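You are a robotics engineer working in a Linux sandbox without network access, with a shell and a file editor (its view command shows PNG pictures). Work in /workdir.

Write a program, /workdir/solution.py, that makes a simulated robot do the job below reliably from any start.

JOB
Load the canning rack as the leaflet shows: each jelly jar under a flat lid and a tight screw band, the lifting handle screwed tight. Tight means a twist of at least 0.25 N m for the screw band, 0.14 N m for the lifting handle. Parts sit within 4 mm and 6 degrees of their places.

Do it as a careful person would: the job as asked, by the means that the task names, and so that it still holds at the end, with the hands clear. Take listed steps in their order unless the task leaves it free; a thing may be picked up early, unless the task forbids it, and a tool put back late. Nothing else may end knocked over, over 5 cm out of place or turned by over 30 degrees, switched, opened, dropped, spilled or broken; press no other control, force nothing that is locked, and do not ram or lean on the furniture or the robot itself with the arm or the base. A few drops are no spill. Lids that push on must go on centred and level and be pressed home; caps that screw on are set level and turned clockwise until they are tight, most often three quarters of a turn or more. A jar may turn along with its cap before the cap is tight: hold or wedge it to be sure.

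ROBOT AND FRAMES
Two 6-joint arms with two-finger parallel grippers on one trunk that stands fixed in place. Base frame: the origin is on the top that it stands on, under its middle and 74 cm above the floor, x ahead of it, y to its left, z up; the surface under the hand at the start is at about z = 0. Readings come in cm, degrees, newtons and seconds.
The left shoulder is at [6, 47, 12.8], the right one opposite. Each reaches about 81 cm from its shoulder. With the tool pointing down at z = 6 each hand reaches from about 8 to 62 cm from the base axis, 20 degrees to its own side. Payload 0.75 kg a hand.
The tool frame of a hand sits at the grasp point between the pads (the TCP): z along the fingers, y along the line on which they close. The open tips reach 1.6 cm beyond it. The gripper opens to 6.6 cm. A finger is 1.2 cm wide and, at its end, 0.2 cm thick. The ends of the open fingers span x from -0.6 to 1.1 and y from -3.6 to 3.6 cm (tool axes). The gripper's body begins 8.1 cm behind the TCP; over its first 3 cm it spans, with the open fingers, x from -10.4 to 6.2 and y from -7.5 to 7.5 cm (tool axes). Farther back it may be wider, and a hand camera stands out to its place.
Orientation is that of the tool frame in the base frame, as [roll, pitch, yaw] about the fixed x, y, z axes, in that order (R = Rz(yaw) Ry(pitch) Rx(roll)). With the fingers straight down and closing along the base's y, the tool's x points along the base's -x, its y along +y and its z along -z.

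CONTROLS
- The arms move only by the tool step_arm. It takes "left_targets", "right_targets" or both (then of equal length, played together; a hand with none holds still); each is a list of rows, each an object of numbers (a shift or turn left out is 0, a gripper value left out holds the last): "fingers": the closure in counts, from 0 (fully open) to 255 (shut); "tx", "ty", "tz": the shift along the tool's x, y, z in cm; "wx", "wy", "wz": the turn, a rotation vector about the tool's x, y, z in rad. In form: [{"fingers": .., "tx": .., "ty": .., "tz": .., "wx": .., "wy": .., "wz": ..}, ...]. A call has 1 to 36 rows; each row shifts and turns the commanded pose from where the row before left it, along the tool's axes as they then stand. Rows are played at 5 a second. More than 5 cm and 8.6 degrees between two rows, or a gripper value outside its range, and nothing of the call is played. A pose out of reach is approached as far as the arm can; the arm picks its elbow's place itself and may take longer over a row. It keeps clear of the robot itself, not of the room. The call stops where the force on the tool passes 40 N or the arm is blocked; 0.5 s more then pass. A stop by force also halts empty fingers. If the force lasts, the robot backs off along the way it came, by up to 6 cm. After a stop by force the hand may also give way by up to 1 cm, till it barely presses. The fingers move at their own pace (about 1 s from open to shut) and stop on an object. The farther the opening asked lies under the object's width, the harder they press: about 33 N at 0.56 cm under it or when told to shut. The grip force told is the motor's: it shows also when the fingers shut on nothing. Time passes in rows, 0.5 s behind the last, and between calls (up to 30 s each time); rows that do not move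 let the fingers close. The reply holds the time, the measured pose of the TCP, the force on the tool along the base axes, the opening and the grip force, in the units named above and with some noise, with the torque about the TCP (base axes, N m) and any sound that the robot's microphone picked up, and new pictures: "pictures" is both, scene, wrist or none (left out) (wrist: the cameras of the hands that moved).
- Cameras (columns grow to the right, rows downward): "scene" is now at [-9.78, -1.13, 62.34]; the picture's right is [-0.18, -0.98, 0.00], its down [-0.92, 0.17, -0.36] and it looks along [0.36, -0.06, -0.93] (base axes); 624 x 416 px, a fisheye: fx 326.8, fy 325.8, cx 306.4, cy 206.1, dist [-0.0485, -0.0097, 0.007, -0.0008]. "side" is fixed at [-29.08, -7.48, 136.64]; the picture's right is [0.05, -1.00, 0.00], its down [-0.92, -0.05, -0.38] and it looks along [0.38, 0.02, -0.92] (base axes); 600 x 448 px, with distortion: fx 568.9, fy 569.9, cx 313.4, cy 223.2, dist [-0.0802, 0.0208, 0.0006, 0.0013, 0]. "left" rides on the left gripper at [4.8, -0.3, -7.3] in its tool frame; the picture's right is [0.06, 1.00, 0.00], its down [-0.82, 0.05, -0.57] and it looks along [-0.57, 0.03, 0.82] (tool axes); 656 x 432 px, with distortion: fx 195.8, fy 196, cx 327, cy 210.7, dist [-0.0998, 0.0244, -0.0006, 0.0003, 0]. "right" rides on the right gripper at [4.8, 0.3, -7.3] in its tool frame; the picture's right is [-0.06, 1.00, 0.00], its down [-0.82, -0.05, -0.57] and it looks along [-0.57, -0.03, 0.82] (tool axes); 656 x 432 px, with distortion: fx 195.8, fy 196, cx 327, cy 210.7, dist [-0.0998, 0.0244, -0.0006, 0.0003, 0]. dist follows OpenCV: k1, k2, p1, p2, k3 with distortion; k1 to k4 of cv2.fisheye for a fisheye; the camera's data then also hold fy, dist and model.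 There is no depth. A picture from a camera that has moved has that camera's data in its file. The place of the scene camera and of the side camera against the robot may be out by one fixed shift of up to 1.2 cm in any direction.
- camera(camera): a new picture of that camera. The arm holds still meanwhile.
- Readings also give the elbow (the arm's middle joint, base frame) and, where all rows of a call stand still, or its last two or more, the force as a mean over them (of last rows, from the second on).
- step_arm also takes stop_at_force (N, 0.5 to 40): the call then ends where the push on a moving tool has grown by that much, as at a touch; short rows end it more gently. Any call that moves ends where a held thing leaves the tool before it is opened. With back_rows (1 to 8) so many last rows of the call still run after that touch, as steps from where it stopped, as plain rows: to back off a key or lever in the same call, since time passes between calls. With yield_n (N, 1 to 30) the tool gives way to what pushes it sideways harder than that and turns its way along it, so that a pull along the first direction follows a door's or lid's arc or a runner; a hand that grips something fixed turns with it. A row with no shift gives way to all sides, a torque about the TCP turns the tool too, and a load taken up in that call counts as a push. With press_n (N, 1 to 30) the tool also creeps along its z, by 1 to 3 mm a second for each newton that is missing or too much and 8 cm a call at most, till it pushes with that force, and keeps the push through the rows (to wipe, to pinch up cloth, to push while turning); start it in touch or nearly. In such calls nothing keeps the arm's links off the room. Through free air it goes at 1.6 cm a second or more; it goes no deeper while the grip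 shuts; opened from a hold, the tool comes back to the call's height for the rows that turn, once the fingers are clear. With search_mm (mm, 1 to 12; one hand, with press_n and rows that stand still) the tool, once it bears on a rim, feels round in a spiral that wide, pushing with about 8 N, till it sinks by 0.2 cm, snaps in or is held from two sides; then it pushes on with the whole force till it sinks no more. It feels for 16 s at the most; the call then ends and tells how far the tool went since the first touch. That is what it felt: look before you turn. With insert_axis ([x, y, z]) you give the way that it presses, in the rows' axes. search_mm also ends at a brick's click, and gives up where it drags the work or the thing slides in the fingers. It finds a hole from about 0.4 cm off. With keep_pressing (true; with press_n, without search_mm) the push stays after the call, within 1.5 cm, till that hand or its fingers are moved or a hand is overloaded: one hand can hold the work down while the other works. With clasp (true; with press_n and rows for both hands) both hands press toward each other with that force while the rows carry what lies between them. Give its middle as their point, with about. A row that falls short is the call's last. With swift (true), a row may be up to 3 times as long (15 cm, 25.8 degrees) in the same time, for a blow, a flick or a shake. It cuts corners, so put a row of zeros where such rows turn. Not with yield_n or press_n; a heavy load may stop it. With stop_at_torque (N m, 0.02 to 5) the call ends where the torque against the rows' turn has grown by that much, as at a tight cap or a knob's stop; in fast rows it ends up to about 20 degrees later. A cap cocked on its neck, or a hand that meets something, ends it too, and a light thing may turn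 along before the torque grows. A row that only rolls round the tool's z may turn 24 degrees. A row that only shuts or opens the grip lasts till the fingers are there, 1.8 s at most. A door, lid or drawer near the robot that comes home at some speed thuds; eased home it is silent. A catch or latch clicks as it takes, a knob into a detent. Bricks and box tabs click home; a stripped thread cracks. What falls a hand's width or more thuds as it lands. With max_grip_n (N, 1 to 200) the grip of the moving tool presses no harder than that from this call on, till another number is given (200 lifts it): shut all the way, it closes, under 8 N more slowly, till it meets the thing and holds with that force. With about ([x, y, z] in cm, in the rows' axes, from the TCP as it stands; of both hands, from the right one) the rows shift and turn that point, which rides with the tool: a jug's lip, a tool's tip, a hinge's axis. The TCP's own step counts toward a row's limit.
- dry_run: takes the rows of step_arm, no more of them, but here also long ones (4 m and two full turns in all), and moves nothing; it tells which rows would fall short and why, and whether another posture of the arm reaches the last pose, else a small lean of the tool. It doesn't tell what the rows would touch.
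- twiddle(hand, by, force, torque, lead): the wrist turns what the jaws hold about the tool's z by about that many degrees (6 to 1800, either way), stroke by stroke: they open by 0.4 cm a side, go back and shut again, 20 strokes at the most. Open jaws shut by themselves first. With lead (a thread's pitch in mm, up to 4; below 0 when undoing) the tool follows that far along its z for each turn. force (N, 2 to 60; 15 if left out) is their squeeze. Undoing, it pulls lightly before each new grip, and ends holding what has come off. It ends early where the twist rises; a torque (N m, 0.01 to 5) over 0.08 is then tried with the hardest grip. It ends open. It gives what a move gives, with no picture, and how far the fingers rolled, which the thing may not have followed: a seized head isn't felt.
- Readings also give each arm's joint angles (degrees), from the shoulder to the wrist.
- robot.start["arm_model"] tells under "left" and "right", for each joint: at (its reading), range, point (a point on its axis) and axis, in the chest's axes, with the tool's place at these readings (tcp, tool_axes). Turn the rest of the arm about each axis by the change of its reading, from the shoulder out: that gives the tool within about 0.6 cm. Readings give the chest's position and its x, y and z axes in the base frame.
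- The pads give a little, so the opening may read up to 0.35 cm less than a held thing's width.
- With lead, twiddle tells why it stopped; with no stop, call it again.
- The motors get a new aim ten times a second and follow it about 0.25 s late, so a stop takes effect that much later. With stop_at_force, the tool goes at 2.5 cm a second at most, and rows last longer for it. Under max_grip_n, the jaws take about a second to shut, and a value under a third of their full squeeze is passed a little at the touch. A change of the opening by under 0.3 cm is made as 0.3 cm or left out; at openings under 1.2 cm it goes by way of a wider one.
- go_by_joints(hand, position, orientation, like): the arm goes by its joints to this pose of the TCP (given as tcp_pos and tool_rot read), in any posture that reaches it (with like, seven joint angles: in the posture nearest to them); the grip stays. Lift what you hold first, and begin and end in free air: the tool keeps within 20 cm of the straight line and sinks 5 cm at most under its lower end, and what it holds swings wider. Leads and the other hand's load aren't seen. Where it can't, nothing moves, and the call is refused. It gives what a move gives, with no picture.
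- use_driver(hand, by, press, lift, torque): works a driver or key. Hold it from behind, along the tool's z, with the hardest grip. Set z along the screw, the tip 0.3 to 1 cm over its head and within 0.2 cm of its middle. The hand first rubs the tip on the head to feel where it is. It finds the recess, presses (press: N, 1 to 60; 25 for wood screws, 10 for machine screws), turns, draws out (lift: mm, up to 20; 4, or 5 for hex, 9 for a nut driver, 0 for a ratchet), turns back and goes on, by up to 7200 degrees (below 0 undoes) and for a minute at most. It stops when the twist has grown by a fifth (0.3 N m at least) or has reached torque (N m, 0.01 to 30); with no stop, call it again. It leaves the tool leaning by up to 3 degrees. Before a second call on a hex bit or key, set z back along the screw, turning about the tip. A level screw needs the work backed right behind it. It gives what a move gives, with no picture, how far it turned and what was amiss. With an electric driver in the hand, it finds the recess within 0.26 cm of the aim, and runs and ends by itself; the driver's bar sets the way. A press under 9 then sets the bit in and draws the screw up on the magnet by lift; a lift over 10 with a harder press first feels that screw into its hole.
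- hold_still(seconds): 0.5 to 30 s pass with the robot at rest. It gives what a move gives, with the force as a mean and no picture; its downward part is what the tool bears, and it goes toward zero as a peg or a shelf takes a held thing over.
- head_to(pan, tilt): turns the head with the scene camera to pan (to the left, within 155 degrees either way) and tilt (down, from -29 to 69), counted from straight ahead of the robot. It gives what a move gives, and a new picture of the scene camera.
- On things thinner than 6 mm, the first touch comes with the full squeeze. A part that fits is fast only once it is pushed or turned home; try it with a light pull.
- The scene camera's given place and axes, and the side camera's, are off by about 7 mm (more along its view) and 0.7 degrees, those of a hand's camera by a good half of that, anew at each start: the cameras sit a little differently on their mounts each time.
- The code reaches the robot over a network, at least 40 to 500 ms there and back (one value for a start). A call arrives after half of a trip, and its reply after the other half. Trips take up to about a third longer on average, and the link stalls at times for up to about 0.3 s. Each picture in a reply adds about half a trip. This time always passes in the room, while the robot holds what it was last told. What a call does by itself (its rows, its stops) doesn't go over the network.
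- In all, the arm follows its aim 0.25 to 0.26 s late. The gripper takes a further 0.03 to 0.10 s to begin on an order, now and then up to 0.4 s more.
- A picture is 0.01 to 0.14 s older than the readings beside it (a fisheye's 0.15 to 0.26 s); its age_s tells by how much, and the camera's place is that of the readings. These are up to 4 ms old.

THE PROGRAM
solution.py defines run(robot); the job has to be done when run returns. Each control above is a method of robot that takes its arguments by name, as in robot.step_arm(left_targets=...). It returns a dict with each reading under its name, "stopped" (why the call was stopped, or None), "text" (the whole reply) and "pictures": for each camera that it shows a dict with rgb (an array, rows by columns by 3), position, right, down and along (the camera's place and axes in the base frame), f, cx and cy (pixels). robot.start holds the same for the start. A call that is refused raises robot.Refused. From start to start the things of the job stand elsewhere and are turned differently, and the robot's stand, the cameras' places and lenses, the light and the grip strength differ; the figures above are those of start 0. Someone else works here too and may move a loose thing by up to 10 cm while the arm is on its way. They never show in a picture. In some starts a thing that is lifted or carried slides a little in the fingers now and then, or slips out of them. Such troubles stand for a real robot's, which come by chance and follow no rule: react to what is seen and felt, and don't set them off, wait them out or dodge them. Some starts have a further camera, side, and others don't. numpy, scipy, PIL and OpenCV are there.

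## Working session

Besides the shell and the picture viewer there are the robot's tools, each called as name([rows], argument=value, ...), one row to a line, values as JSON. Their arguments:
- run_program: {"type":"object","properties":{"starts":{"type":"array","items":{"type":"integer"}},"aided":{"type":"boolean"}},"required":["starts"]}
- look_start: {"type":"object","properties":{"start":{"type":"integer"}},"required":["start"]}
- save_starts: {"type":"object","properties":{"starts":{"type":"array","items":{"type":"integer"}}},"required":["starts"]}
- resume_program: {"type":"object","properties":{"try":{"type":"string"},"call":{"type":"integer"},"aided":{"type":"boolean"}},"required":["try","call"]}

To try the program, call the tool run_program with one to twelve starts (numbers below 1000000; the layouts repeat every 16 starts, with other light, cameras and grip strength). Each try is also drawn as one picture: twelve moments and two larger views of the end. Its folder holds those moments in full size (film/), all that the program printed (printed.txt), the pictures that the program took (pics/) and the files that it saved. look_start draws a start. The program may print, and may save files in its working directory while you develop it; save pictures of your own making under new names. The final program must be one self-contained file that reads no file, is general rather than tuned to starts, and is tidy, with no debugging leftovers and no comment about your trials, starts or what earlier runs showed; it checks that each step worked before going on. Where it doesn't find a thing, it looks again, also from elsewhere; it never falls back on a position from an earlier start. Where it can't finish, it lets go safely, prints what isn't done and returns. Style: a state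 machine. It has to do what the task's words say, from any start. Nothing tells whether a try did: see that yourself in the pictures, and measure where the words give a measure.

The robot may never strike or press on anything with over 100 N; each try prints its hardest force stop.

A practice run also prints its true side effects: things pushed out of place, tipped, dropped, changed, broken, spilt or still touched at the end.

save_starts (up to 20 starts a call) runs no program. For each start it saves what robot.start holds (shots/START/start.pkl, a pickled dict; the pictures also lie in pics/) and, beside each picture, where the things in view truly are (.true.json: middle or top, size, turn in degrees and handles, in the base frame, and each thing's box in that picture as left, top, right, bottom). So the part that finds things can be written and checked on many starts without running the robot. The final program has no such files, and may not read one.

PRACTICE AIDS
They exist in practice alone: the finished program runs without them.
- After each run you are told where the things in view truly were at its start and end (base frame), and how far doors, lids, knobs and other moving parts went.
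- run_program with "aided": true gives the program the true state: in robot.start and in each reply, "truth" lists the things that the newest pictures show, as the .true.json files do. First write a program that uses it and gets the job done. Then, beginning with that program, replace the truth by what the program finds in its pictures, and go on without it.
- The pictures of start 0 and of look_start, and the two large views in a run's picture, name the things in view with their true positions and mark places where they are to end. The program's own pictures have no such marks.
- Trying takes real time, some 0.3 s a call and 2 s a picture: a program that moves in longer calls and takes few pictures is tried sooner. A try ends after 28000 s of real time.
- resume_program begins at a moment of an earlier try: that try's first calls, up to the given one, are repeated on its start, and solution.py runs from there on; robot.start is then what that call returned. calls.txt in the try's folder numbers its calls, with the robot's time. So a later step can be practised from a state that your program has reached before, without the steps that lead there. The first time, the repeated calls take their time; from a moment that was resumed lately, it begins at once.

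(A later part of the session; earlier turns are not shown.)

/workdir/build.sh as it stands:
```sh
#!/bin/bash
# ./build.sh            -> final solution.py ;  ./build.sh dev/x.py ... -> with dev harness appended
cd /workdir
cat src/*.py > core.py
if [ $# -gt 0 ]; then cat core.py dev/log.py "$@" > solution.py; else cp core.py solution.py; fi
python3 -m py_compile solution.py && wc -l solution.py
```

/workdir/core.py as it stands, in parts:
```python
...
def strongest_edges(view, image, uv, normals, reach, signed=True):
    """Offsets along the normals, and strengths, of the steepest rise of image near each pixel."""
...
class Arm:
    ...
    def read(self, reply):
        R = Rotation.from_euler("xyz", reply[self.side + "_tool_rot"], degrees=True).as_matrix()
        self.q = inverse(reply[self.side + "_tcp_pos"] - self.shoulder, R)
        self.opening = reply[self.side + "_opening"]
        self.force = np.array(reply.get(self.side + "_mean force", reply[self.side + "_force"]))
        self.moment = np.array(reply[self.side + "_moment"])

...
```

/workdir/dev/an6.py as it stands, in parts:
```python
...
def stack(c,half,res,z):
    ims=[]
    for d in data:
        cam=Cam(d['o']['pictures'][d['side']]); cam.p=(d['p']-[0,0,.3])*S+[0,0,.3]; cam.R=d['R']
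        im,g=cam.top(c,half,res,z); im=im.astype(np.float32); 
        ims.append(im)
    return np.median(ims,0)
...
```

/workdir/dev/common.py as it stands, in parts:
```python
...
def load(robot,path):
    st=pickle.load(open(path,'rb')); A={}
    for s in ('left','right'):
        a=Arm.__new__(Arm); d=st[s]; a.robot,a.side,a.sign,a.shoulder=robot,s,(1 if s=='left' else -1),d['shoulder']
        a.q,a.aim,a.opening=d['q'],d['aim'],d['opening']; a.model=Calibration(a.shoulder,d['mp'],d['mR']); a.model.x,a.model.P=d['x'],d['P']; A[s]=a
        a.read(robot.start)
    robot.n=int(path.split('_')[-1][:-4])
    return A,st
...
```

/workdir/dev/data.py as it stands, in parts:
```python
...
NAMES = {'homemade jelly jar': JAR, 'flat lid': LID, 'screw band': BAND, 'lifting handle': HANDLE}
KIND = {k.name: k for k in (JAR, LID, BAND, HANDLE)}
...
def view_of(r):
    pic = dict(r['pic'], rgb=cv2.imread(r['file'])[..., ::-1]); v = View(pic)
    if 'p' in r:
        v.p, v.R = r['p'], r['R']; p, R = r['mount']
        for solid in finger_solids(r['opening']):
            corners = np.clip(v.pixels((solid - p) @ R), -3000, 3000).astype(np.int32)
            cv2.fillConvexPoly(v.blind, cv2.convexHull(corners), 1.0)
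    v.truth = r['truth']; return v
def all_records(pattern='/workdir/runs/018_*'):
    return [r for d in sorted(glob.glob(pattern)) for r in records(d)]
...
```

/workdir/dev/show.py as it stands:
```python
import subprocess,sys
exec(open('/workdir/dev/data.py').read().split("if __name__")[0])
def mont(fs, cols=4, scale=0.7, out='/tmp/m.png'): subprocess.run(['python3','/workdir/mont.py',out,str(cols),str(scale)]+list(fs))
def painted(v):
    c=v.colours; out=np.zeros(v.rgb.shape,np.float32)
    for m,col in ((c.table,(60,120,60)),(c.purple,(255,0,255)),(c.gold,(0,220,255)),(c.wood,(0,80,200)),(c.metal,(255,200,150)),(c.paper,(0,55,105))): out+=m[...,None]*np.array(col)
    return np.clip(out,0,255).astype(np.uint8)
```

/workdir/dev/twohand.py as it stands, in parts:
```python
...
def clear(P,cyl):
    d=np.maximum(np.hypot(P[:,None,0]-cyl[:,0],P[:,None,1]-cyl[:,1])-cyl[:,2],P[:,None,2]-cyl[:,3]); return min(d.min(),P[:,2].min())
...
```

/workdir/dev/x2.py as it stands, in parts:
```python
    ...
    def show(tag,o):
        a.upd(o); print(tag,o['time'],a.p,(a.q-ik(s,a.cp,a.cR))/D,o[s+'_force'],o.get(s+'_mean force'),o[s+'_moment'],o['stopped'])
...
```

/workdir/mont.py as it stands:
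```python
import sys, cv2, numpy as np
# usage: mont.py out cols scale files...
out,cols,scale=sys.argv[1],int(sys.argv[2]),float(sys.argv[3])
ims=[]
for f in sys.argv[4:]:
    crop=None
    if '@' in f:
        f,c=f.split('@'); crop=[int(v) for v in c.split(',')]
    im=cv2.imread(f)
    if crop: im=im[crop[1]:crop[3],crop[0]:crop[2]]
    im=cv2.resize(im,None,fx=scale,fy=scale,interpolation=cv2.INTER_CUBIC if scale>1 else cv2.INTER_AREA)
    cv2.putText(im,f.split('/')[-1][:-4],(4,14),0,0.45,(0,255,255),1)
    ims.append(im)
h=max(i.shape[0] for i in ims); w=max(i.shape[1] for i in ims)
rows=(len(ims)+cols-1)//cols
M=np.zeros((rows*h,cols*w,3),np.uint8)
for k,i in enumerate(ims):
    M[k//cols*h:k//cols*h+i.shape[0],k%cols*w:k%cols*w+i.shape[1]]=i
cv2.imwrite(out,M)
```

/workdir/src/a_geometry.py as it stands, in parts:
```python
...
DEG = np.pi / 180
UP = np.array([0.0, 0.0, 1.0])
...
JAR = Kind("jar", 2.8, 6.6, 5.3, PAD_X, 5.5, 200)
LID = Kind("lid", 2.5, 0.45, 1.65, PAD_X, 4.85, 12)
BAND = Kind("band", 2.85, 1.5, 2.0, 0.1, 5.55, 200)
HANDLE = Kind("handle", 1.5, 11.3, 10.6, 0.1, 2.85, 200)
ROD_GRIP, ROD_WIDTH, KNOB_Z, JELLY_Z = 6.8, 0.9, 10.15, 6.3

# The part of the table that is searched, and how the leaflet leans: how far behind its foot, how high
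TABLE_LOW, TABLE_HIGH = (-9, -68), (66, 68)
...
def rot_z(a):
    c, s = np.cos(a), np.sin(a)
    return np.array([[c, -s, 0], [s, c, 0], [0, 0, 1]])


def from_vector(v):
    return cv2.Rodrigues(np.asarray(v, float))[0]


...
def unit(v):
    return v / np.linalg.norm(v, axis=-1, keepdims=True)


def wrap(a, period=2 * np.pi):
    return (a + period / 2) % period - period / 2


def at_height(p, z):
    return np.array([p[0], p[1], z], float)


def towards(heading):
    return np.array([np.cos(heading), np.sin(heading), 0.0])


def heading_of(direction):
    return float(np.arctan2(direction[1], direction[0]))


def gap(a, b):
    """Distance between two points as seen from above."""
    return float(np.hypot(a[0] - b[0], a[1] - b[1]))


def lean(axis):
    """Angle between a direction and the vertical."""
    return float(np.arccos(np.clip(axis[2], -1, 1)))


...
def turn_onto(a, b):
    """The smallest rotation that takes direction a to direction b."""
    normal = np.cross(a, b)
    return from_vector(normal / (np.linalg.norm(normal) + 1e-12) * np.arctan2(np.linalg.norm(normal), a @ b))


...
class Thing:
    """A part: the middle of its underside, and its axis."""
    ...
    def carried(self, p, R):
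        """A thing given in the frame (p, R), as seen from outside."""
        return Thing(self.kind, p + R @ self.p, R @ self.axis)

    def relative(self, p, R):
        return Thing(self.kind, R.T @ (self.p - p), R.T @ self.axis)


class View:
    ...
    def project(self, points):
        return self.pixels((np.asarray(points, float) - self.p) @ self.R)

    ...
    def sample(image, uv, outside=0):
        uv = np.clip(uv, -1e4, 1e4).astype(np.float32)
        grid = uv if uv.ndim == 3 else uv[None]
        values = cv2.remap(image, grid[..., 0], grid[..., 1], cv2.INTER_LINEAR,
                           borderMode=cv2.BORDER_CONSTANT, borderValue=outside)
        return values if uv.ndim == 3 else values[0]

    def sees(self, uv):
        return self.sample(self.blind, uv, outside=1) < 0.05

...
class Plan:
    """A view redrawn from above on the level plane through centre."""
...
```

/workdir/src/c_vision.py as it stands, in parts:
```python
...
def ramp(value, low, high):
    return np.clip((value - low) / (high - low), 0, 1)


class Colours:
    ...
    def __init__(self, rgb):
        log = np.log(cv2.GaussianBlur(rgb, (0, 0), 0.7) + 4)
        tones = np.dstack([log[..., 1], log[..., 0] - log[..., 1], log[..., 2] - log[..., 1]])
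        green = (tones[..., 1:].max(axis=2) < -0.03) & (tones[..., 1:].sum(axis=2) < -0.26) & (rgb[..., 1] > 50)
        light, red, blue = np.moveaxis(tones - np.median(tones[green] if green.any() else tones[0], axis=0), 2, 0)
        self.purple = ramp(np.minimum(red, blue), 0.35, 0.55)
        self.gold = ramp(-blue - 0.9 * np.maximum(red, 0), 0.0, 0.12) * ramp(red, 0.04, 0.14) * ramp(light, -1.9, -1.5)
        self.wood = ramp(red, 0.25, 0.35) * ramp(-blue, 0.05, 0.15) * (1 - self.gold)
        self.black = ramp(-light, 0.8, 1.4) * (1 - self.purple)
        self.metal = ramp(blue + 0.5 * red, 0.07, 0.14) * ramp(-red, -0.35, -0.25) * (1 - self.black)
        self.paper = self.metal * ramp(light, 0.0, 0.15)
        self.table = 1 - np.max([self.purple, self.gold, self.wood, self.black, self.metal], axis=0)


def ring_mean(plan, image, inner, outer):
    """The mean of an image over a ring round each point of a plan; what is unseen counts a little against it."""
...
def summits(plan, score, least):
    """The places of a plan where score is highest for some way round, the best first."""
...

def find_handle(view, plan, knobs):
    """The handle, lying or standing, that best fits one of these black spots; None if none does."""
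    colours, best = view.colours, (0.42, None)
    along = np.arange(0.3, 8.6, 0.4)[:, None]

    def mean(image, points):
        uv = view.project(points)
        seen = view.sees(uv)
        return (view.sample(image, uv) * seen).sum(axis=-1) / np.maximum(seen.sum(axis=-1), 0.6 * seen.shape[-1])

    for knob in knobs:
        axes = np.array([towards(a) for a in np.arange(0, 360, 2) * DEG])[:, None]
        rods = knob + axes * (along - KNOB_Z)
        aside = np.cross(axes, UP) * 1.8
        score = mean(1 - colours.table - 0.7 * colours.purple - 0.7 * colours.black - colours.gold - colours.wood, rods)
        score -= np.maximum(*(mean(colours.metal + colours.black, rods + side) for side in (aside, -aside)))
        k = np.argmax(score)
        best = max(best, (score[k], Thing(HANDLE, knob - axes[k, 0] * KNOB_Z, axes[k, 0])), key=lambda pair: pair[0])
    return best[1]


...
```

View /tmp/m.png

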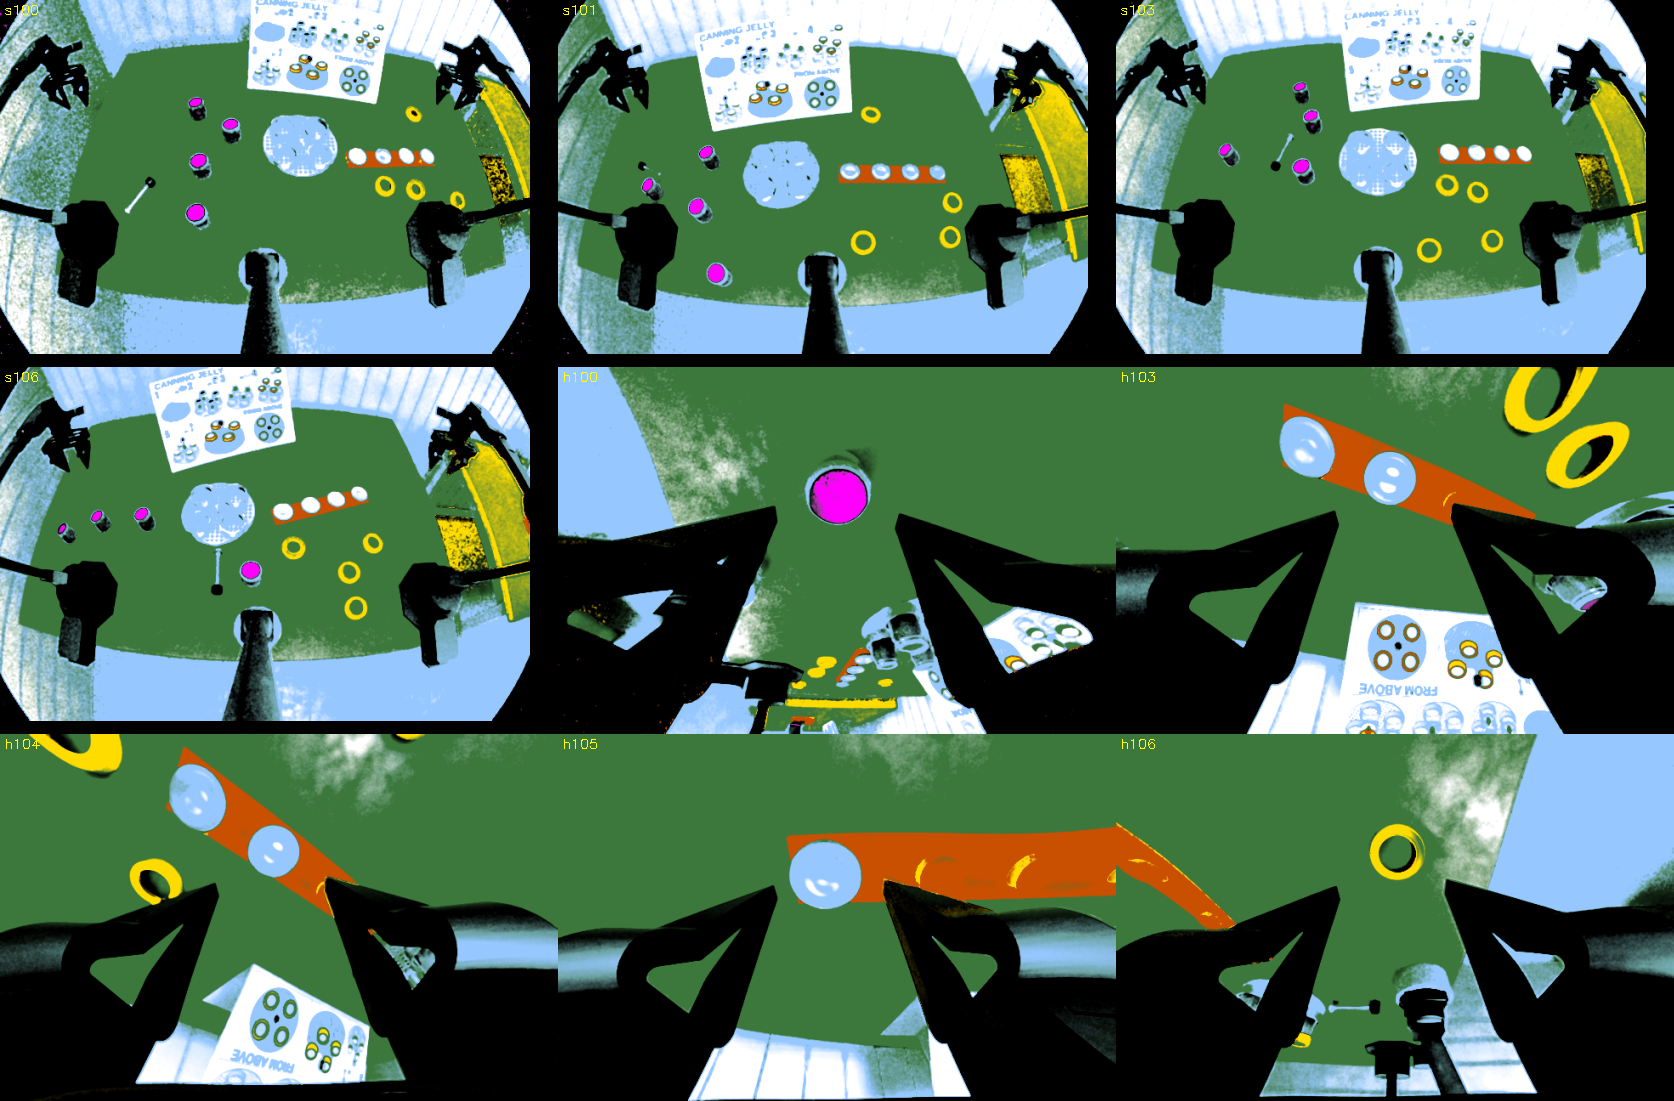

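```bash
cd /workdir; python3 - <<'EOF'
s=open('src/c_vision.py').read()
s=s[:s.index("def find_handle(")]
s=s.replace("        self.purple = ramp(np.min","        self.log = np.log(rgb + 25)\n        self.purple = ramp(np.min")
s+='''def handle_score(view, knob, axes):
    """For each axis, how well a rod and a flange stand out from the table behind a knob."""
    along = np.r_[-3.0, -2.2, 0.3, 0.6, np.arange(1.2, 8.3, 0.5)][:, None]
    width = np.where(along < 1, 1.1, 0.35)
    points = knob + axes[:, None] * (along - KNOB_Z)
    aside = unit(np.cross(axes, knob - view.p))[:, None]
    log = view.colours.log
    left, right = (view.sample(log, view.project(points + side * aside * (width + 1.1))) for side in (-1, 1))
    middle = np.array([view.sample(log, view.project(points + side * aside * width)) for side in np.linspace(-1, 1, 5)])
    contrast = np.minimum(*(np.linalg.norm(middle - beside, axis=3) for beside in (left, right))).max(axis=0)
    uv, colours = view.project(points), view.colours
    other = view.sample(colours.purple + colours.gold + colours.wood + colours.black, uv)
    fits = ramp(contrast - 0.3 * np.linalg.norm(left - right, axis=2), 0.06, 0.25) * (1 - np.minimum(other, 1)) * view.sees(uv)
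    return fits[:, 2:].mean(axis=1) - 0.25 * fits[:, :2].mean(axis=1)


def find_handle(view, centre, half):
    """Likely poses of the handle, lying or standing, each with a score."""
    found = []
    for z, axes in ((HANDLE.radius, np.array([towards(a) for a in np.arange(0, 360, 2) * DEG])),
                    (KNOB_Z, unit(np.array([[x, y, 1] for x in (-0.03, 0, 0.03) for y in (-0.03, 0, 0.03)])))):
        plan = Plan(view, at_height(centre, z), half, 0.25)
        dark = ring_mean(plan, view.colours.black, 0, 1.35) - ring_mean(plan, view.colours.black, 2.0, 2.8)
        for knob, darkness in summits(plan, dark, 0.3)[:12]:
            scores = handle_score(view, knob, axes)
            axis = UP if z == KNOB_Z else axes[np.argmax(scores)]
            found.append((Thing(HANDLE, knob - KNOB_Z * axis, axis), float(scores.max() * np.sqrt(darkness))))
    return [(thing, score) for thing, score in found if score > 0.35]


def find_things(view, centre, half):
    """What looks like parts on the table round centre, roughly placed, the clearest first."""
    colours, found = view.colours, find_handle(view, centre, half)
    for kind, image, heights, top, inner, outer in ((JAR, colours.purple, [0], JELLY_Z, 0, 2.1),
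                                                    (BAND, colours.gold, [0], 1.2, 2.05, 2.8),
                                                    (LID, colours.metal, LID_RESTS, 0.3, 0, 2.35)):
        for z in heights:
            plan = Plan(view, at_height(centre, z + top), half, 0.25)
            score = ring_mean(plan, image, inner, outer) - ring_mean(plan, image, outer + 0.5, outer + 1.3)
            if kind is BAND:
                score -= 0.5 * ring_mean(plan, image, 0, 1.0)
            if kind is LID:
                score += (0.3 if z else -0.3) * ring_mean(plan, colours.wood, 2.6, 4.5) - ring_mean(plan, colours.purple, 0, 3)
            found += [(Thing(kind, at_height(point, z)), value) for point, value in summits(plan, score, 0.3)]
    things = []
    for thing, score in sorted(found, key=lambda pair: -pair[1]):
        if all(gap(thing.middle, other.middle) > 3.5 for other in things):
            thing.score = score
            things.append(thing)
    return things


# ---------------------------------------------------------------- measuring a part

def contour(thing, eye):
    """Points on the edges that a part shows to an eye, and the directions of those edges."""
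    frame = turn_onto(UP, thing.axis)
    eye = frame.T @ (eye - thing.p)
    solids, rings = PROFILES[thing.kind]
    distance, facing_eye = np.hypot(*eye[:2]), heading_of(eye)
    points, directions = [], []

    def circle(radius, z, side=0):
        angles = np.arange(0, 2 * np.pi, 0.28 / radius)
        angles = angles[side * (distance * np.cos(angles - facing_eye) - radius) >= 0]
        points.extend(radius * towards(a) + z * UP for a in angles)
        directions.extend(towards(a + np.pi / 2) for a in angles)

    for radius, low, high in solids:
        circle(radius, low, 1 if eye[2] > low else -1)
        circle(radius, high, -1 if eye[2] > high else 1)
        for side in (-1, 1) if distance > radius else ():
            edge = radius * towards(facing_eye + side * np.arccos(radius / distance))
            heights = np.arange(low + 0.2, high, min(0.3 * np.linalg.norm(eye - [0, 0, high]) / distance, 2))
            points.extend(edge + z * UP for z in heights)
            directions.extend(UP for _ in heights)
    rays = np.array(points)[:, None] + unit(eye - np.array(points))[:, None] * np.geomspace(0.1, 12, 30)[:, None]
    hidden = np.any([(np.hypot(rays[..., 0], rays[..., 1]) < radius - 0.02) & (rays[..., 2] > low) & (rays[..., 2] < high)
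                     for radius, low, high in solids], axis=(0, 2))
    for ring in rings:
        circle(*ring)
    shown = np.r_[~hidden, np.ones(len(points) - len(hidden), bool)]
    return thing.p + np.array(points)[shown] @ frame.T, np.array(directions)[shown] @ frame.T


def fit_outline(view, thing, freedoms):
    """Moves a part till its edges lie on those of the picture; gives it and the share of them that do.

    Each freedom is a shift, a turn about the part's middle, and the amounts of it to try first.
    """
    shifts, turns = (np.array([freedom[k] for freedom in freedoms], float) for k in (0, 1))
    image = view.colours.log

    def moved(points, x):
        offsets = points - thing.middle
        return points + x @ shifts + offsets @ (from_vector(x @ turns) - np.eye(3)).T

    def edges():
        points, directions = contour(thing, view.p)
        uv = view.project(points)
        return points, uv, unit(view.project(points + 0.01 * directions) - uv) @ np.array([[0, 1], [-1, 0]])

    def posed(x):
        return Thing(thing.kind, moved(thing.p, x), from_vector(x @ turns) @ thing.axis)

    points, uv, normals = edges()
    smooth = cv2.GaussianBlur(image, (0, 0), 1.2)
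    slopes = [cv2.Sobel(smooth, -1, *order, scale=1 / 8) * (view.blind < 0.5)[..., None] for order in ((1, 0), (0, 1))]
    trials = np.stack(np.meshgrid(*(freedom[2] for freedom in freedoms)), -1).reshape(-1, 1, len(freedoms))
    uv = view.project(points + trials @ shifts + np.cross(trials @ turns, points - thing.middle))
    across = np.linalg.norm(sum(view.sample(slopes[k], uv) * normals[:, k:k + 1] for k in (0, 1)), axis=2)
    along = np.linalg.norm(view.sample(slopes[0], uv) * normals[:, 1:] - view.sample(slopes[1], uv) * normals[:, :1], axis=2)
    thing = posed(trials[np.argmax(np.tanh(np.maximum(across - 1.5 * along, 0) / 0.06).sum(axis=1)), 0])
    for reach in (3, 2, 1.5):
        points, uv, normals = edges()
        offset, strength = strongest_edges(view, image, uv, normals, reach, signed=False)
        weight, target = np.tanh(strength / 0.05), uv + normals * offset[:, None]
        fit = least_squares(lambda x: np.r_[weight * ((view.project(moved(points, x)) - target) * normals).sum(axis=1), x],
                            np.zeros(len(freedoms)), loss="cauchy", f_scale=0.5)
        thing = posed(fit.x)
    on_edge = (np.abs(fit.fun[:len(points)]) < 0.7 * weight) & (strength > 0.025)
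    return thing, on_edge.sum() / max(view.sees(uv).sum(), 0.6 * len(uv))


def measure(view, thing, free_height=False, spread=1.0):
    """A part on the table or in the rack, placed exactly by its edges; None if it isn't there."""
    none, steps = np.zeros(3), np.arange(-spread, spread + 0.01, 0.1)
    freedoms = [([1, 0, 0], none, steps), ([0, 1, 0], none, steps)]
    if not thing.upright:
        aside = np.cross(UP, thing.axis)
        freedoms = [(thing.axis, none, steps[::2]), (aside, none, steps), (none, UP / 5, np.arange(-0.6, 0.61, 0.12))]
    if free_height:
        ray = view.p - thing.p - thing.axis * thing.kind.height
        freedoms.append((ray / ray[2], none, [-0.6, -0.3, 0, 0.3, 0.6]))
    found, share = fit_outline(view, thing, freedoms)
    found.score = share
    return found if share > 0.5 else None


def measure_held(view, load, p, R):
    """A part in the fingers of a hand at pose (p, R), in the tool frame; None if it isn't clear."""
    none, steps = np.zeros(3), np.arange(-0.8, 0.81, 0.1)
    found, share = fit_outline(view, load.carried(p, R), [(R[:, 0], none, steps), (R[:, 2], none, steps[::2]),
                                                          (none, R[:, 1] / 5, np.arange(-0.8, 0.81, 0.2)),
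                                                          (R[:, 1], none, [0]), (none, R[:, 0] / 20, [0])])
    found = found.relative(p, R)
    found.score = share
    return found if share > 0.5 else None
'''
open('src/c_vision.py','w').write(s)
s=open('src/a_geometry.py').read()
s=s.replace("# The part of the table that is searched","""LID_RESTS = (0.0, 1.5)

# What the parts look like: cylinders (radius, from, to) and circles on their top (radius, height)
PROFILES = {JAR: ([(2.8, 0.2, 5.2), (2.5, 5.2, 6.6)], [(2.2, JELLY_Z)]),
            LID: ([(2.5, 0.15, 0.3)], []),
            BAND: ([(2.85, 0.0, 1.45)], [(2.05, 1.5)]),
            HANDLE: ([(1.5, 0.0, 0.7), (0.5, 0.7, 9.0), (1.46, 9.0, 11.3)], [])}

# The part of the table that is searched""")
open('src/a_geometry.py','w').write(s)
EOF
./build.sh; cat >> dev/show.py <<'EOF'
def thing_from(t):
    k = NAMES[t['name']]; c = np.array(t['centre'])
    if 45 < t['tilt'] < 135: ax = towards(t['yaw'] * DEG); return Thing(k, c - ax * k.height / 2, ax)
    return Thing(k, at_height(c, (t['foot_top_z'][0] + c[2] - k.height / 2) / 2))
def target(r):
    """the true thing that a hand view was aimed at"""
    p,Rt=r['tool']; T=[thing_from(t) for t in r['truth'] if t['name'] in NAMES]
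    if r['tag']=='spot_again': 
        t=min(T,key=lambda t:gap(t.middle,p)); return t if gap(t.middle,p)<4 else None
def overlay(v,things,f,zoom=4,half=70,col=(0,0,255)):
    c=v.project(things[0].middle).astype(int); im=np.pad(v.rgb[...,::-1].astype(np.uint8),((half,half),(half,half),(0,0)))
    c=np.clip(c,0,[v.rgb.shape[1]-1,v.rgb.shape[0]-1])
    im=cv2.resize(im[c[1]:c[1]+2*half,c[0]:c[0]+2*half],None,fx=zoom,fy=zoom,interpolation=cv2.INTER_CUBIC)
    for t,col in zip(things,((0,0,255),(255,255,0))):
        for q in (v.project(contour(t,v.p)[0])-c+half+0.5)*zoom: cv2.circle(im,(int(q[0]),int(q[1])),1,col,-1)
    cv2.imwrite(f,im); return f
EOF
python3 - <<'EOF'
exec(open('dev/show.py').read())
R=all_records(); fs=[]
for s in (100,104):
    rs=[r for r in R if r['run'].endswith(str(s)) and r['tag']=='spot_again']
    for kind,up in ((JAR,1),(LID,1),(BAND,1),(HANDLE,0),(HANDLE,1)):
        r=[r for r in rs if target(r) and target(r).kind is kind and target(r).upright==up][-1]
        v=view_of(r); t=target(r); m=measure(v,t); print(kind.name,m and (m.p-t.p,m.score))
        fs.append(overlay(v,[m or t],'/tmp/o%d.png'%len(fs),zoom=3 if up else 1.5,half=55 if up else 110))
mont(fs,5,1)
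EOF
```

```text
1628 solution.py
jar None
lid None
band (array([ 0.09, -0.14,  0.  ]), np.float64(0.8608695652173913))
handle None
handle None
jar None
lid (array([0.01, 0.01, 0.  ]), np.float64(0.6140350877192983))
band (array([-0.01,  0.08,  0.  ]), np.float64(0.5478260869565217))
handle (array([0.23, 0.01, 0.  ]), np.float64(0.6223776223776224))
handle None
```

View /tmp/m.png

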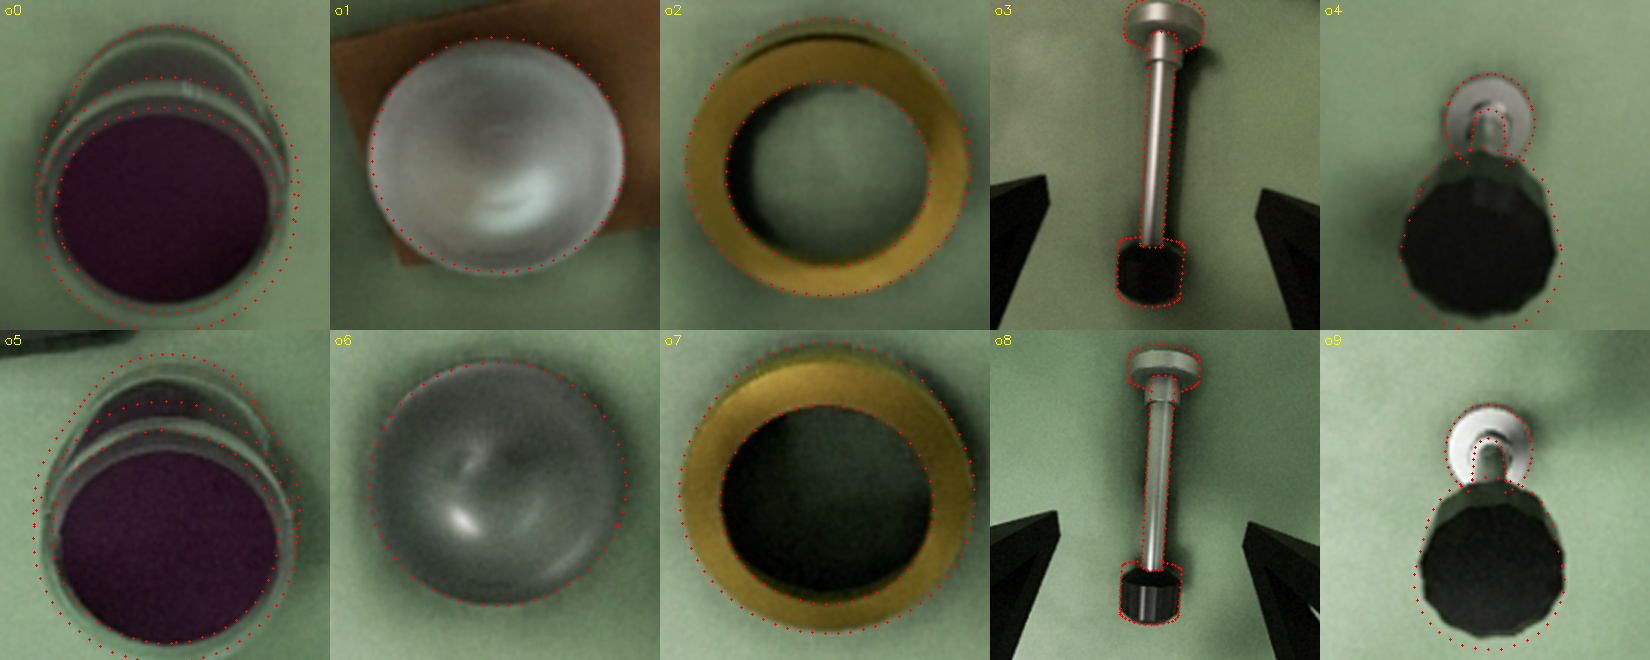

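```bash
cd /workdir; cat > /tmp/prof.py <<'EOF'
exec(open('dev/show.py').read())
R=all_records()
from collections import defaultdict
def edge_points(v,c,r,z,side=0,reach=5):
    eye=v.p-c; a=np.arange(0,2*np.pi,.1); a=a[side*(np.hypot(*eye[:2])*np.cos(a-heading_of(eye))-r)>=0]
    P=c+z*UP+r*np.array([towards(x) for x in a]); D=np.array([towards(x+np.pi/2) for x in a])
    uv=v.project(P); n=unit(v.project(P+.01*D)-uv)@np.array([[0,1],[-1,0]])
    off,st=strongest_edges(v,v.colours.log,uv,n,reach,signed=False); ok=st>0.04
    return a[ok],(uv+n*off[:,None])[ok],n[ok]
spec={'jar':(JAR,2.12,6.6,0),'bandin':(BAND,2.05,1.5,0),'bandfar':(BAND,2.85,1.45,-1),'lid':(LID,2.5,.3,0),'knob':(HANDLE,1.35,11.3,-1),'flange':(HANDLE,1.5,0.3,1)}
D=defaultdict(list)
for r in R:
    if r['tag'] not in('spot_again',): continue
    t=target(r)
    if not t or not t.upright: continue
    v=view_of(r)
    for name,(k,rad,z,side) in spec.items():
        if k is t.kind:
            a,uv,n=edge_points(v,t.p,rad,z,side)
            if len(a)<15: continue
            A=np.array([towards(x) for x in a]); u=unit(at_height(v.p-t.p,0)); w=np.cross(UP,u)
            f=least_squares(lambda x:((v.project(t.p+x[0]*u+x[1]*w+z*UP+x[2]*A)-uv)*n).sum(1),[0,0,rad],loss='cauchy',f_scale=.5)
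            h=v.p[2]-t.p[2]-z
            D[name].append((*f.x,h,gap(v.p,t.p)/h,np.median(np.abs(f.fun)),int(r['run'][-1])))
for name,x in D.items():
    x=np.array(x); print(name,len(x))
    for sel in (x[:,3]<13,x[:,3]>=13):
        if sel.sum(): print('   n',sel.sum(),'toward,aside,r,h,tan,res',np.round(np.median(x[sel,:6],0),3),'sd',np.round(x[sel,:3].std(0),3))
    print('   r by run',[round(np.median(x[x[:,6]==k,2]),2) for k in range(8) if (x[:,6]==k).any()])
EOF
python3 /tmp/prof.py
```

```text
jar 82
   n 82 toward,aside,r,h,tan,res [ 0.14  0.01  2.03 11.08  0.4   0.37] sd [0.07 0.07 0.05]
   r by run [np.float64(2.01), np.float64(2.07), np.float64(2.05), np.float64(2.03), np.float64(2.06), np.float64(2.02), np.float64(2.02), np.float64(2.01)]
lid 87
   n 43 toward,aside,r,h,tan,res [-0.02  0.02  2.52 10.38  0.45  0.19] sd [0.09 0.06 0.03]
   n 44 toward,aside,r,h,tan,res [ 0.01  0.02  2.49 16.81  0.27  0.2 ] sd [0.09 0.07 0.08]
   r by run [np.float64(2.53), np.float64(2.5), np.float64(2.51), np.float64(2.48), np.float64(2.47), np.float64(2.52), np.float64(2.51)]
bandin 79
   n 39 toward,aside,r,h,tan,res [ 0.01 -0.    2.02 10.14  0.47  0.16] sd [0.12 0.08 0.02]
   n 40 toward,aside,r,h,tan,res [ 0.01 -0.01  2.   17.    0.28  0.08] sd [0.1  0.07 0.01]
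   r by run [np.float64(2.01), np.float64(2.0), np.float64(2.01), np.float64(2.0), np.float64(2.02), np.float64(2.02), np.float64(2.0)]
bandfar 79
   n 39 toward,aside,r,h,tan,res [-0.02 -0.01  2.78 10.19  0.46  0.15] sd [0.11 0.07 0.03]
   n 40 toward,aside,r,h,tan,res [ 0.02 -0.01  2.79 17.05  0.28  0.14] sd [0.11 0.07 0.03]
   r by run [np.float64(2.81), np.float64(2.77), np.float64(2.78), np.float64(2.78), np.float64(2.8), np.float64(2.78), np.float64(2.8)]
knob 8
   n 8 toward,aside,r,h,tan,res [ 0.16 -0.03  1.36 10.75  0.43  0.27] sd [0.03 0.06 0.01]
   r by run [np.float64(1.36), np.float64(1.36), np.float64(1.38), np.float64(1.36)]
flange 8
   n 8 toward,aside,r,h,tan,res [-0.09 -0.    1.47 21.75  0.23  0.09] sd [0.06 0.06 0.06]
   r by run [np.float64(1.39), np.float64(1.49), np.float64(1.53), np.float64(1.46)]
```

```bash
cd /workdir; python3 - <<'EOF'
s=open('/tmp/prof.py').read()
s=s.replace("off,st=strongest_edges(v,v.colours.log,","l=v.colours.log; im=(l[...,0]+l[...,2])/2-l[...,1]\n    off,st=strongest_edges(v,im,").replace("st>0.04","st>0.02")
s=s[:s.index("spec={")]+"spec={'near':(JAR,2.1,6.6,1),'far':(JAR,2.1,6.0,-1)}\n"+s[s.index("D=defaultdict"):]
s=s.replace("x[2]*A)-uv)*n).sum(1),[0,0,rad]","rad*A)-uv)*n).sum(1),[0,0,rad]")
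exec(s)
s=s.replace("rad*A)-uv)","x[2]*A)-uv)").replace("spec={'near':(JAR,2.1,6.6,1),'far':(JAR,2.1,6.0,-1)}","spec={'all':(JAR,2.1,6.25,0)}")
exec(s)
EOF
```

```text
near 82
   n 82 toward,aside,r,h,tan,res [-0.02 -0.    2.1  11.08  0.4   0.12] sd [0.07 0.07 0.  ]
   r by run [np.float64(2.1), np.float64(2.1), np.float64(2.1), np.float64(2.1), np.float64(2.1), np.float64(2.1), np.float64(2.1), np.float64(2.1)]
far 82
   n 72 toward,aside,r,h,tan,res [-0.06 -0.01  2.1  11.21  0.39  0.31] sd [0.08 0.07 0.  ]
   n 10 toward,aside,r,h,tan,res [-0.13  0.03  2.1  13.28  0.36  0.3 ] sd [0.1  0.05 0.  ]
   r by run [np.float64(2.1), np.float64(2.1), np.float64(2.1), np.float64(2.1), np.float64(2.1), np.float64(2.1), np.float64(2.1), np.float64(2.1)]
all 82
   n 77 toward,aside,r,h,tan,res [ 0.   -0.    2.05 11.2   0.39  0.43] sd [0.08 0.07 0.02]
   n 5 toward,aside,r,h,tan,res [-0.06  0.01  2.06 13.12  0.37  0.42] sd [0.07 0.04 0.01]
   r by run [np.float64(2.03), np.float64(2.07), np.float64(2.07), np.float64(2.04), np.float64(2.05), np.float64(2.06), np.float64(2.05), np.float64(2.04)]
```

```bash
cd /workdir; python3 - <<'EOF'
s=open('/tmp/prof.py').read()
s=s.replace("off,st=strongest_edges(v,v.colours.log,","l=v.colours.log; im=(l[...,0]+l[...,2])/2-l[...,1]\n    off,st=strongest_edges(v,im,").replace("st>0.04","st>0.02")
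exec(s[:s.index("spec={")])
out=[]; prof=[]
for r in R:
    if r['tag']!='spot_again': continue
    t=target(r)
    if not t or t.kind is not JAR: continue
    v=view_of(r); a,uv,n=edge_points(v,t.p,2.08,6.4,0)
    rel=wrap(a-heading_of(v.p-t.p)); A=np.array([towards(x) for x in a]); near=np.abs(rel)<1.1; far=np.abs(rel)>1.4
    def res(x): return ((v.project(t.p+[x[0],x[1],0]+np.where(near,6.6,x[3])[:,None]*UP+np.where(near,2.1,x[2])[:,None]*A)-uv)*n).sum(1)[near|far]
    f=least_squares(res,[0,0,2.05,6.2],loss='cauchy',f_scale=.5); out.append((*f.x,np.median(np.abs(f.fun))))
out=np.array(out); print(np.median(out,0),out.std(0))
EOF
```

```text
[ 0.03 -0.01  2.17  5.98  0.15] [0.07 0.07 0.04 0.08 0.05]
```

```bash
cd /workdir; python3 - <<'EOF'
s=open('src/a_geometry.py').read()
a=s.index("# What the parts look like"); b=s.index("# The part of the table that is searched")
s=s[:a]+'''# The edges that the parts show: of cylinders (radius, from, to), and arcs (radius, height, near side 1 or far side -1)
PROFILES = {JAR: ([], [(2.1, 6.6, 1), (2.17, 6.0, -1)]),
            LID: ([], [(2.5, 0.3, 0)]),
            BAND: ([(2.79, 0.0, 1.45)], [(2.0, 1.5, 0)]),
            HANDLE: ([(1.48, 0.2, 0.7), (0.5, 0.7, 9.1), (1.43, 9.15, 10.98)], [])}

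'''+s[b:]
open('src/a_geometry.py','w').write(s)
s=open('src/c_vision.py').read()
a=s.index("    rays = np.array(points)"); b=s.index("def fit_outline")
s=s[:a]+'''    for arc in arcs:
        circle(*arc)
    points, directions = np.array(points), np.array(directions)
    if len(solids) > 1:
        rays = points[:, None] + unit(eye - points)[:, None] * np.geomspace(0.1, 12, 30)[:, None]
        off_axis, z = np.hypot(rays[..., 0], rays[..., 1]), rays[..., 2]
        shown = ~np.any([(off_axis < radius - 0.02) & (z > low) & (z < high) for radius, low, high in solids], axis=(0, 2))
        points, directions = points[shown], directions[shown]
    return thing.p + points @ frame.T, directions @ frame.T


'''+s[b:]
s=s.replace("solids, rings = PROFILES","solids, arcs = PROFILES")
s=s.replace("    image = view.colours.log\n","    image = view.colours.log\n    if thing.kind is JAR:\n        image = 1.5 * (image - image.mean(axis=2, keepdims=True))\n")
open('src/c_vision.py','w').write(s)
EOF
./build.sh; cat > dev/evalm.py <<'EOF'
exec(open('/workdir/dev/show.py').read())
from collections import defaultdict
pat=sys.argv[1] if len(sys.argv)>1 else '/workdir/runs/018_*'
R=all_records(pat); rng=np.random.default_rng(0); D=defaultdict(list); bad=[]
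_fit=fit_outline
def fit_outline(*a):
    global last; last=_fit(*a); return last
def note(key,v,r,t,m,e):
    D[key].append((*e,last[1]))
    if last[1]<0.55 or np.hypot(*e[:2])>0.3 or abs(e[2])>0.4: bad.append((key,r['file'],np.round(e,2),round(last[1],2),overlay(v,[last[0],t],'/tmp/b%d.png'%len(bad),zoom=2,half=75)))
t0=time.time()
for r in R:
    if r['tag'] in (None,'scene','calibrate'): continue
    if r['run'].endswith('103') and r['n']>726: continue
    v=view_of(r); T=[thing_from(t) for t in r['truth'] if t['name'] in NAMES]
    noise=lambda s:np.r_[rng.uniform(-s,s,2),0]
    if r['tag']=='spot_again':
        t=target(r)
        if t:
            fh=t.kind is LID
            m=measure(v,Thing(t.kind,t.p+noise(.7),rot_z(rng.uniform(-.08,.08))@t.axis),free_height=fh); note(('table',t.kind.name,t.upright,v.p[2]-t.p[2]-t.kind.height*t.upright<13),v,r,t,m,last[0].middle-t.middle)
    if r['tag']=='view_place':
        p,Rt=r['tool']; c=p+4.5*Rt[:,0]; on=[t for t in T if gap(t.p,c)<2.5 and not (r['load'] and t.kind.name==r['load'][0] and t.p[2]>8)]
        if on and not (r['load'] and r['load'][0] in('jar','handle')):
            t=max(on,key=lambda t:t.p[2]+t.kind.height); fh=not r['load']
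            m=measure(v,Thing(t.kind,t.p+noise(.4)),free_height=fh); note(('rack',t.kind.name,fh),v,r,t,m,last[0].p-t.p)
    if r.get('load'):
        p,Rt=r['tool']; L=Thing(KIND[r['load'][0]],*r['load'][1:]); w=L.carried(p,Rt); tt=[t for t in r['truth'] if NAMES.get(t['name']) is L.kind and np.linalg.norm(t['centre']-w.middle)<2]
        if tt:
            m=measure_held(v,L,p,Rt); e=Rt.T@(last[0].middle-tt[0]['centre']); note(('held',L.kind.name,r['tag']),v,r,w,m,e)
            D['tilt',L.kind.name].append((lean(last[0].axis)/DEG-tt[0]['tilt'],*(Rt.T@(last[0].axis-w.axis)/DEG)[:2],last[1]))
print('time %.0f'%(time.time()-t0))
for k in sorted(D,key=str):
    x=np.array(D[k]); print(k,len(x),'med',np.median(x[:,:3],0),'sd',x[:,:3].std(0),'max',np.abs(x[:,:3]).max(0),'share',np.percentile(x[:,3],[0,10,50]))
for b in bad[:24]: print(b[0],b[1][14:],*b[2:4])
if bad: mont([b[4] for b in bad[:24]],6,1)
EOF
python3 dev/evalm.py
```

```text
1632 solution.py
time 42
('held', 'band', 'set_down') 39 med [ 0.03  0.   -0.02] sd [0.05 0.06 0.05] max [0.13 0.23 0.26] share [0.47 0.69 0.76]
('held', 'band', 'view_place') 28 med [ 0.06 -0.01  0.  ] sd [0.05 0.04 0.04] max [0.17 0.1  0.09] share [0.62 0.67 0.73]
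('held', 'handle', 'set_down') 4 med [-0.07 -0.04  0.29] sd [0.03 0.04 0.03] max [0.11 0.05 0.32] share [0.56 0.57 0.6 ]
('held', 'handle', 'view_place') 4 med [-0.05 -0.05  0.21] sd [0.02 0.06 0.04] max [0.08 0.14 0.26] share [0.58 0.61 0.68]
('held', 'jar', 'set_down') 38 med [-0.07 -0.01  0.03] sd [0.08 0.05 0.07] max [0.19 0.09 0.2 ] share [0.76 0.8  0.88]
('held', 'jar', 'view_place') 31 med [-0.04 -0.02  0.08] sd [0.06 0.05 0.05] max [0.18 0.13 0.17] share [0.79 0.82 0.89]
('held', 'lid', 'set_down') 42 med [-0.05 -0.03  0.02] sd [0.17 0.09 0.37] max [0.44 0.35 1.11] share [0.38 0.56 0.74]
('held', 'lid', 'view_place') 28 med [-0.03 -0.02  0.02] sd [0.17 0.07 0.28] max [0.51 0.21 0.82] share [0.49 0.65 0.85]
('rack', 'band', True) 61 med [ 0.   -0.02  0.07] sd [0.05 0.05 0.03] max [0.16 0.11 0.12] share [0.65 0.74 0.82]
('rack', 'handle', True) 1 med [ 0.01 -0.01  0.03] sd [0. 0. 0.] max [0.01 0.01 0.03] share [0.73 0.73 0.73]
('rack', 'jar', False) 28 med [-0.04 -0.05  0.  ] sd [0.06 0.06 0.  ] max [0.14 0.15 0.  ] share [0.39 0.44 0.57]
('rack', 'jar', True) 31 med [-0.06 -0.03  0.06] sd [0.05 0.06 0.11] max [0.11 0.13 0.33] share [0.65 0.68 0.78]
('rack', 'lid', False) 28 med [0.03 0.01 0.  ] sd [0.1  0.09 0.  ] max [0.36 0.24 0.  ] share [0.32 0.36 0.57]
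('rack', 'lid', True) 28 med [-0.01  0.04 -0.52] sd [0.11 0.08 0.33] max [0.24 0.15 0.91] share [0.44 0.52 0.58]
('table', 'band', True, np.False_) 40 med [-0.01  0.02  0.  ] sd [0.09 0.09 0.  ] max [0.3  0.25 0.  ] share [0.81 0.86 0.91]
('table', 'band', True, np.True_) 39 med [-0.  0.  0.] sd [0.11 0.09 0.  ] max [0.38 0.26 0.  ] share [0.48 0.57 0.81]
('table', 'handle', False, np.False_) 8 med [0.12 0.01 0.  ] sd [0.12 0.06 0.  ] max [0.27 0.12 0.  ] share [0.45 0.48 0.58]
('table', 'handle', False, np.True_) 2 med [0.04 0.06 0.  ] sd [0.01 0.04 0.  ] max [0.05 0.11 0.  ] share [0.5  0.51 0.55]
('table', 'handle', True, np.True_) 8 med [ 0.04 -0.    0.  ] sd [0.04 0.05 0.  ] max [0.08 0.08 0.  ] share [0.43 0.49 0.56]
('table', 'jar', True, np.True_) 82 med [ 0.02 -0.01  0.  ] sd [0.07 0.07 0.  ] max [0.22 0.25 0.  ] share [0.51 0.63 0.88]
('table', 'lid', True, np.False_) 44 med [ 0.03 -0.04 -0.08] sd [0.1  0.15 0.59] max [0.33 0.48 1.67] share [0.46 0.67 0.86]
('table', 'lid', True, np.True_) 43 med [-0.04 -0.02  0.09] sd [0.13 0.13 0.24] max [0.44 0.46 0.66] share [0.44 0.55 0.89]
('tilt', 'band') 67 med [0.41 0.53 0.57] sd [0.74 0.6  0.72] max [3.29 3.69 2.7 ] share [0.47 0.67 0.76]
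('tilt', 'handle') 8 med [ 0.22 -0.31  0.24] sd [0.53 0.3  0.48] max [1.1  0.94 0.75] share [0.56 0.57 0.64]
('tilt', 'jar') 69 med [0.38 0.72 0.05] sd [0.64 0.82 0.4 ] max [2.2  3.43 1.26] share [0.76 0.81 0.89]
('tilt', 'lid') 70 med [3.03 2.58 0.23] sd [5.91 5.73 4.34] max [25.68 25.18 15.12] share [0.38 0.56 0.77]
('table', 'jar', True, np.True_) 018_start100/pics/031_left.png [-0.02  0.1   0.  ] 0.51
('table', 'jar', True, np.True_) 018_start100/pics/064_right.png [ 0.08 -0.11  0.  ] 0.51
('rack', 'jar', False) 018_start100/pics/341_right.png [ 0.01 -0.07  0.  ] 0.45
('held', 'lid', 'set_down') 018_start100/pics/343_right.png [-0.25  0.02  0.69] 0.7
('rack', 'lid', True) 018_start100/pics/359_right.png [ 0.08 -0.06  0.16] 0.54
('rack', 'jar', False) 018_start100/pics/373_right.png [-0.02 -0.04  0.  ] 0.47
('held', 'lid', 'set_down') 018_start100/pics/375_right.png [-0.38  0.    1.11] 0.48
('rack', 'lid', True) 018_start100/pics/391_right.png [ 0.16  0.05 -0.05] 0.51
('rack', 'jar', False) 018_start100/pics/405_right.png [-0.01  0.05  0.  ] 0.49
('held', 'lid', 'set_down') 018_start100/pics/407_right.png [-0.38 -0.06  1.09] 0.56
('rack', 'jar', False) 018_start100/pics/433_right.png [-0.05 -0.01  0.  ] 0.39
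('rack', 'lid', True) 018_start100/pics/451_right.png [-0.24  0.04 -0.66] 0.56
('rack', 'lid', False) 018_start100/pics/509_right.png [0.03 0.05 0.  ] 0.46
('table', 'handle', False, np.False_) 018_start100/pics/777_left.png [0.04 0.06 0.  ] 0.49
('table', 'handle', False, np.True_) 018_start100/pics/779_left.png [0.03 0.02 0.  ] 0.5
('table', 'handle', True, np.True_) 018_start100/pics/821_right.png [ 0.08 -0.03  0.  ] 0.43
('table', 'jar', True, np.True_) 018_start101/pics/075_left.png [-0.02  0.01  0.  ] 0.54
('held', 'lid', 'view_place') 018_start102/pics/205_right.png [-0.21  0.09  0.46] 0.68
('rack', 'lid', True) 018_start102/pics/223_right.png [-0.17  0.13 -0.87] 0.6
('table', 'lid', True, np.False_) 018_start102/pics/256_left.png [ 0.18 -0.14 -1.07] 0.63
('table', 'lid', True, np.True_) 018_start102/pics/259_left.png [-0.26  0.12  0.26] 0.44
('rack', 'lid', True) 018_start102/pics/284_left.png [-0.11  0.15 -0.65] 0.47
('table', 'lid', True, np.False_) 018_start102/pics/312_left.png [ 0.17 -0.29 -0.99] 0.61
('table', 'lid', True, np.True_) 018_start102/pics/315_left.png [-0.17  0.04  0.07] 0.51
```

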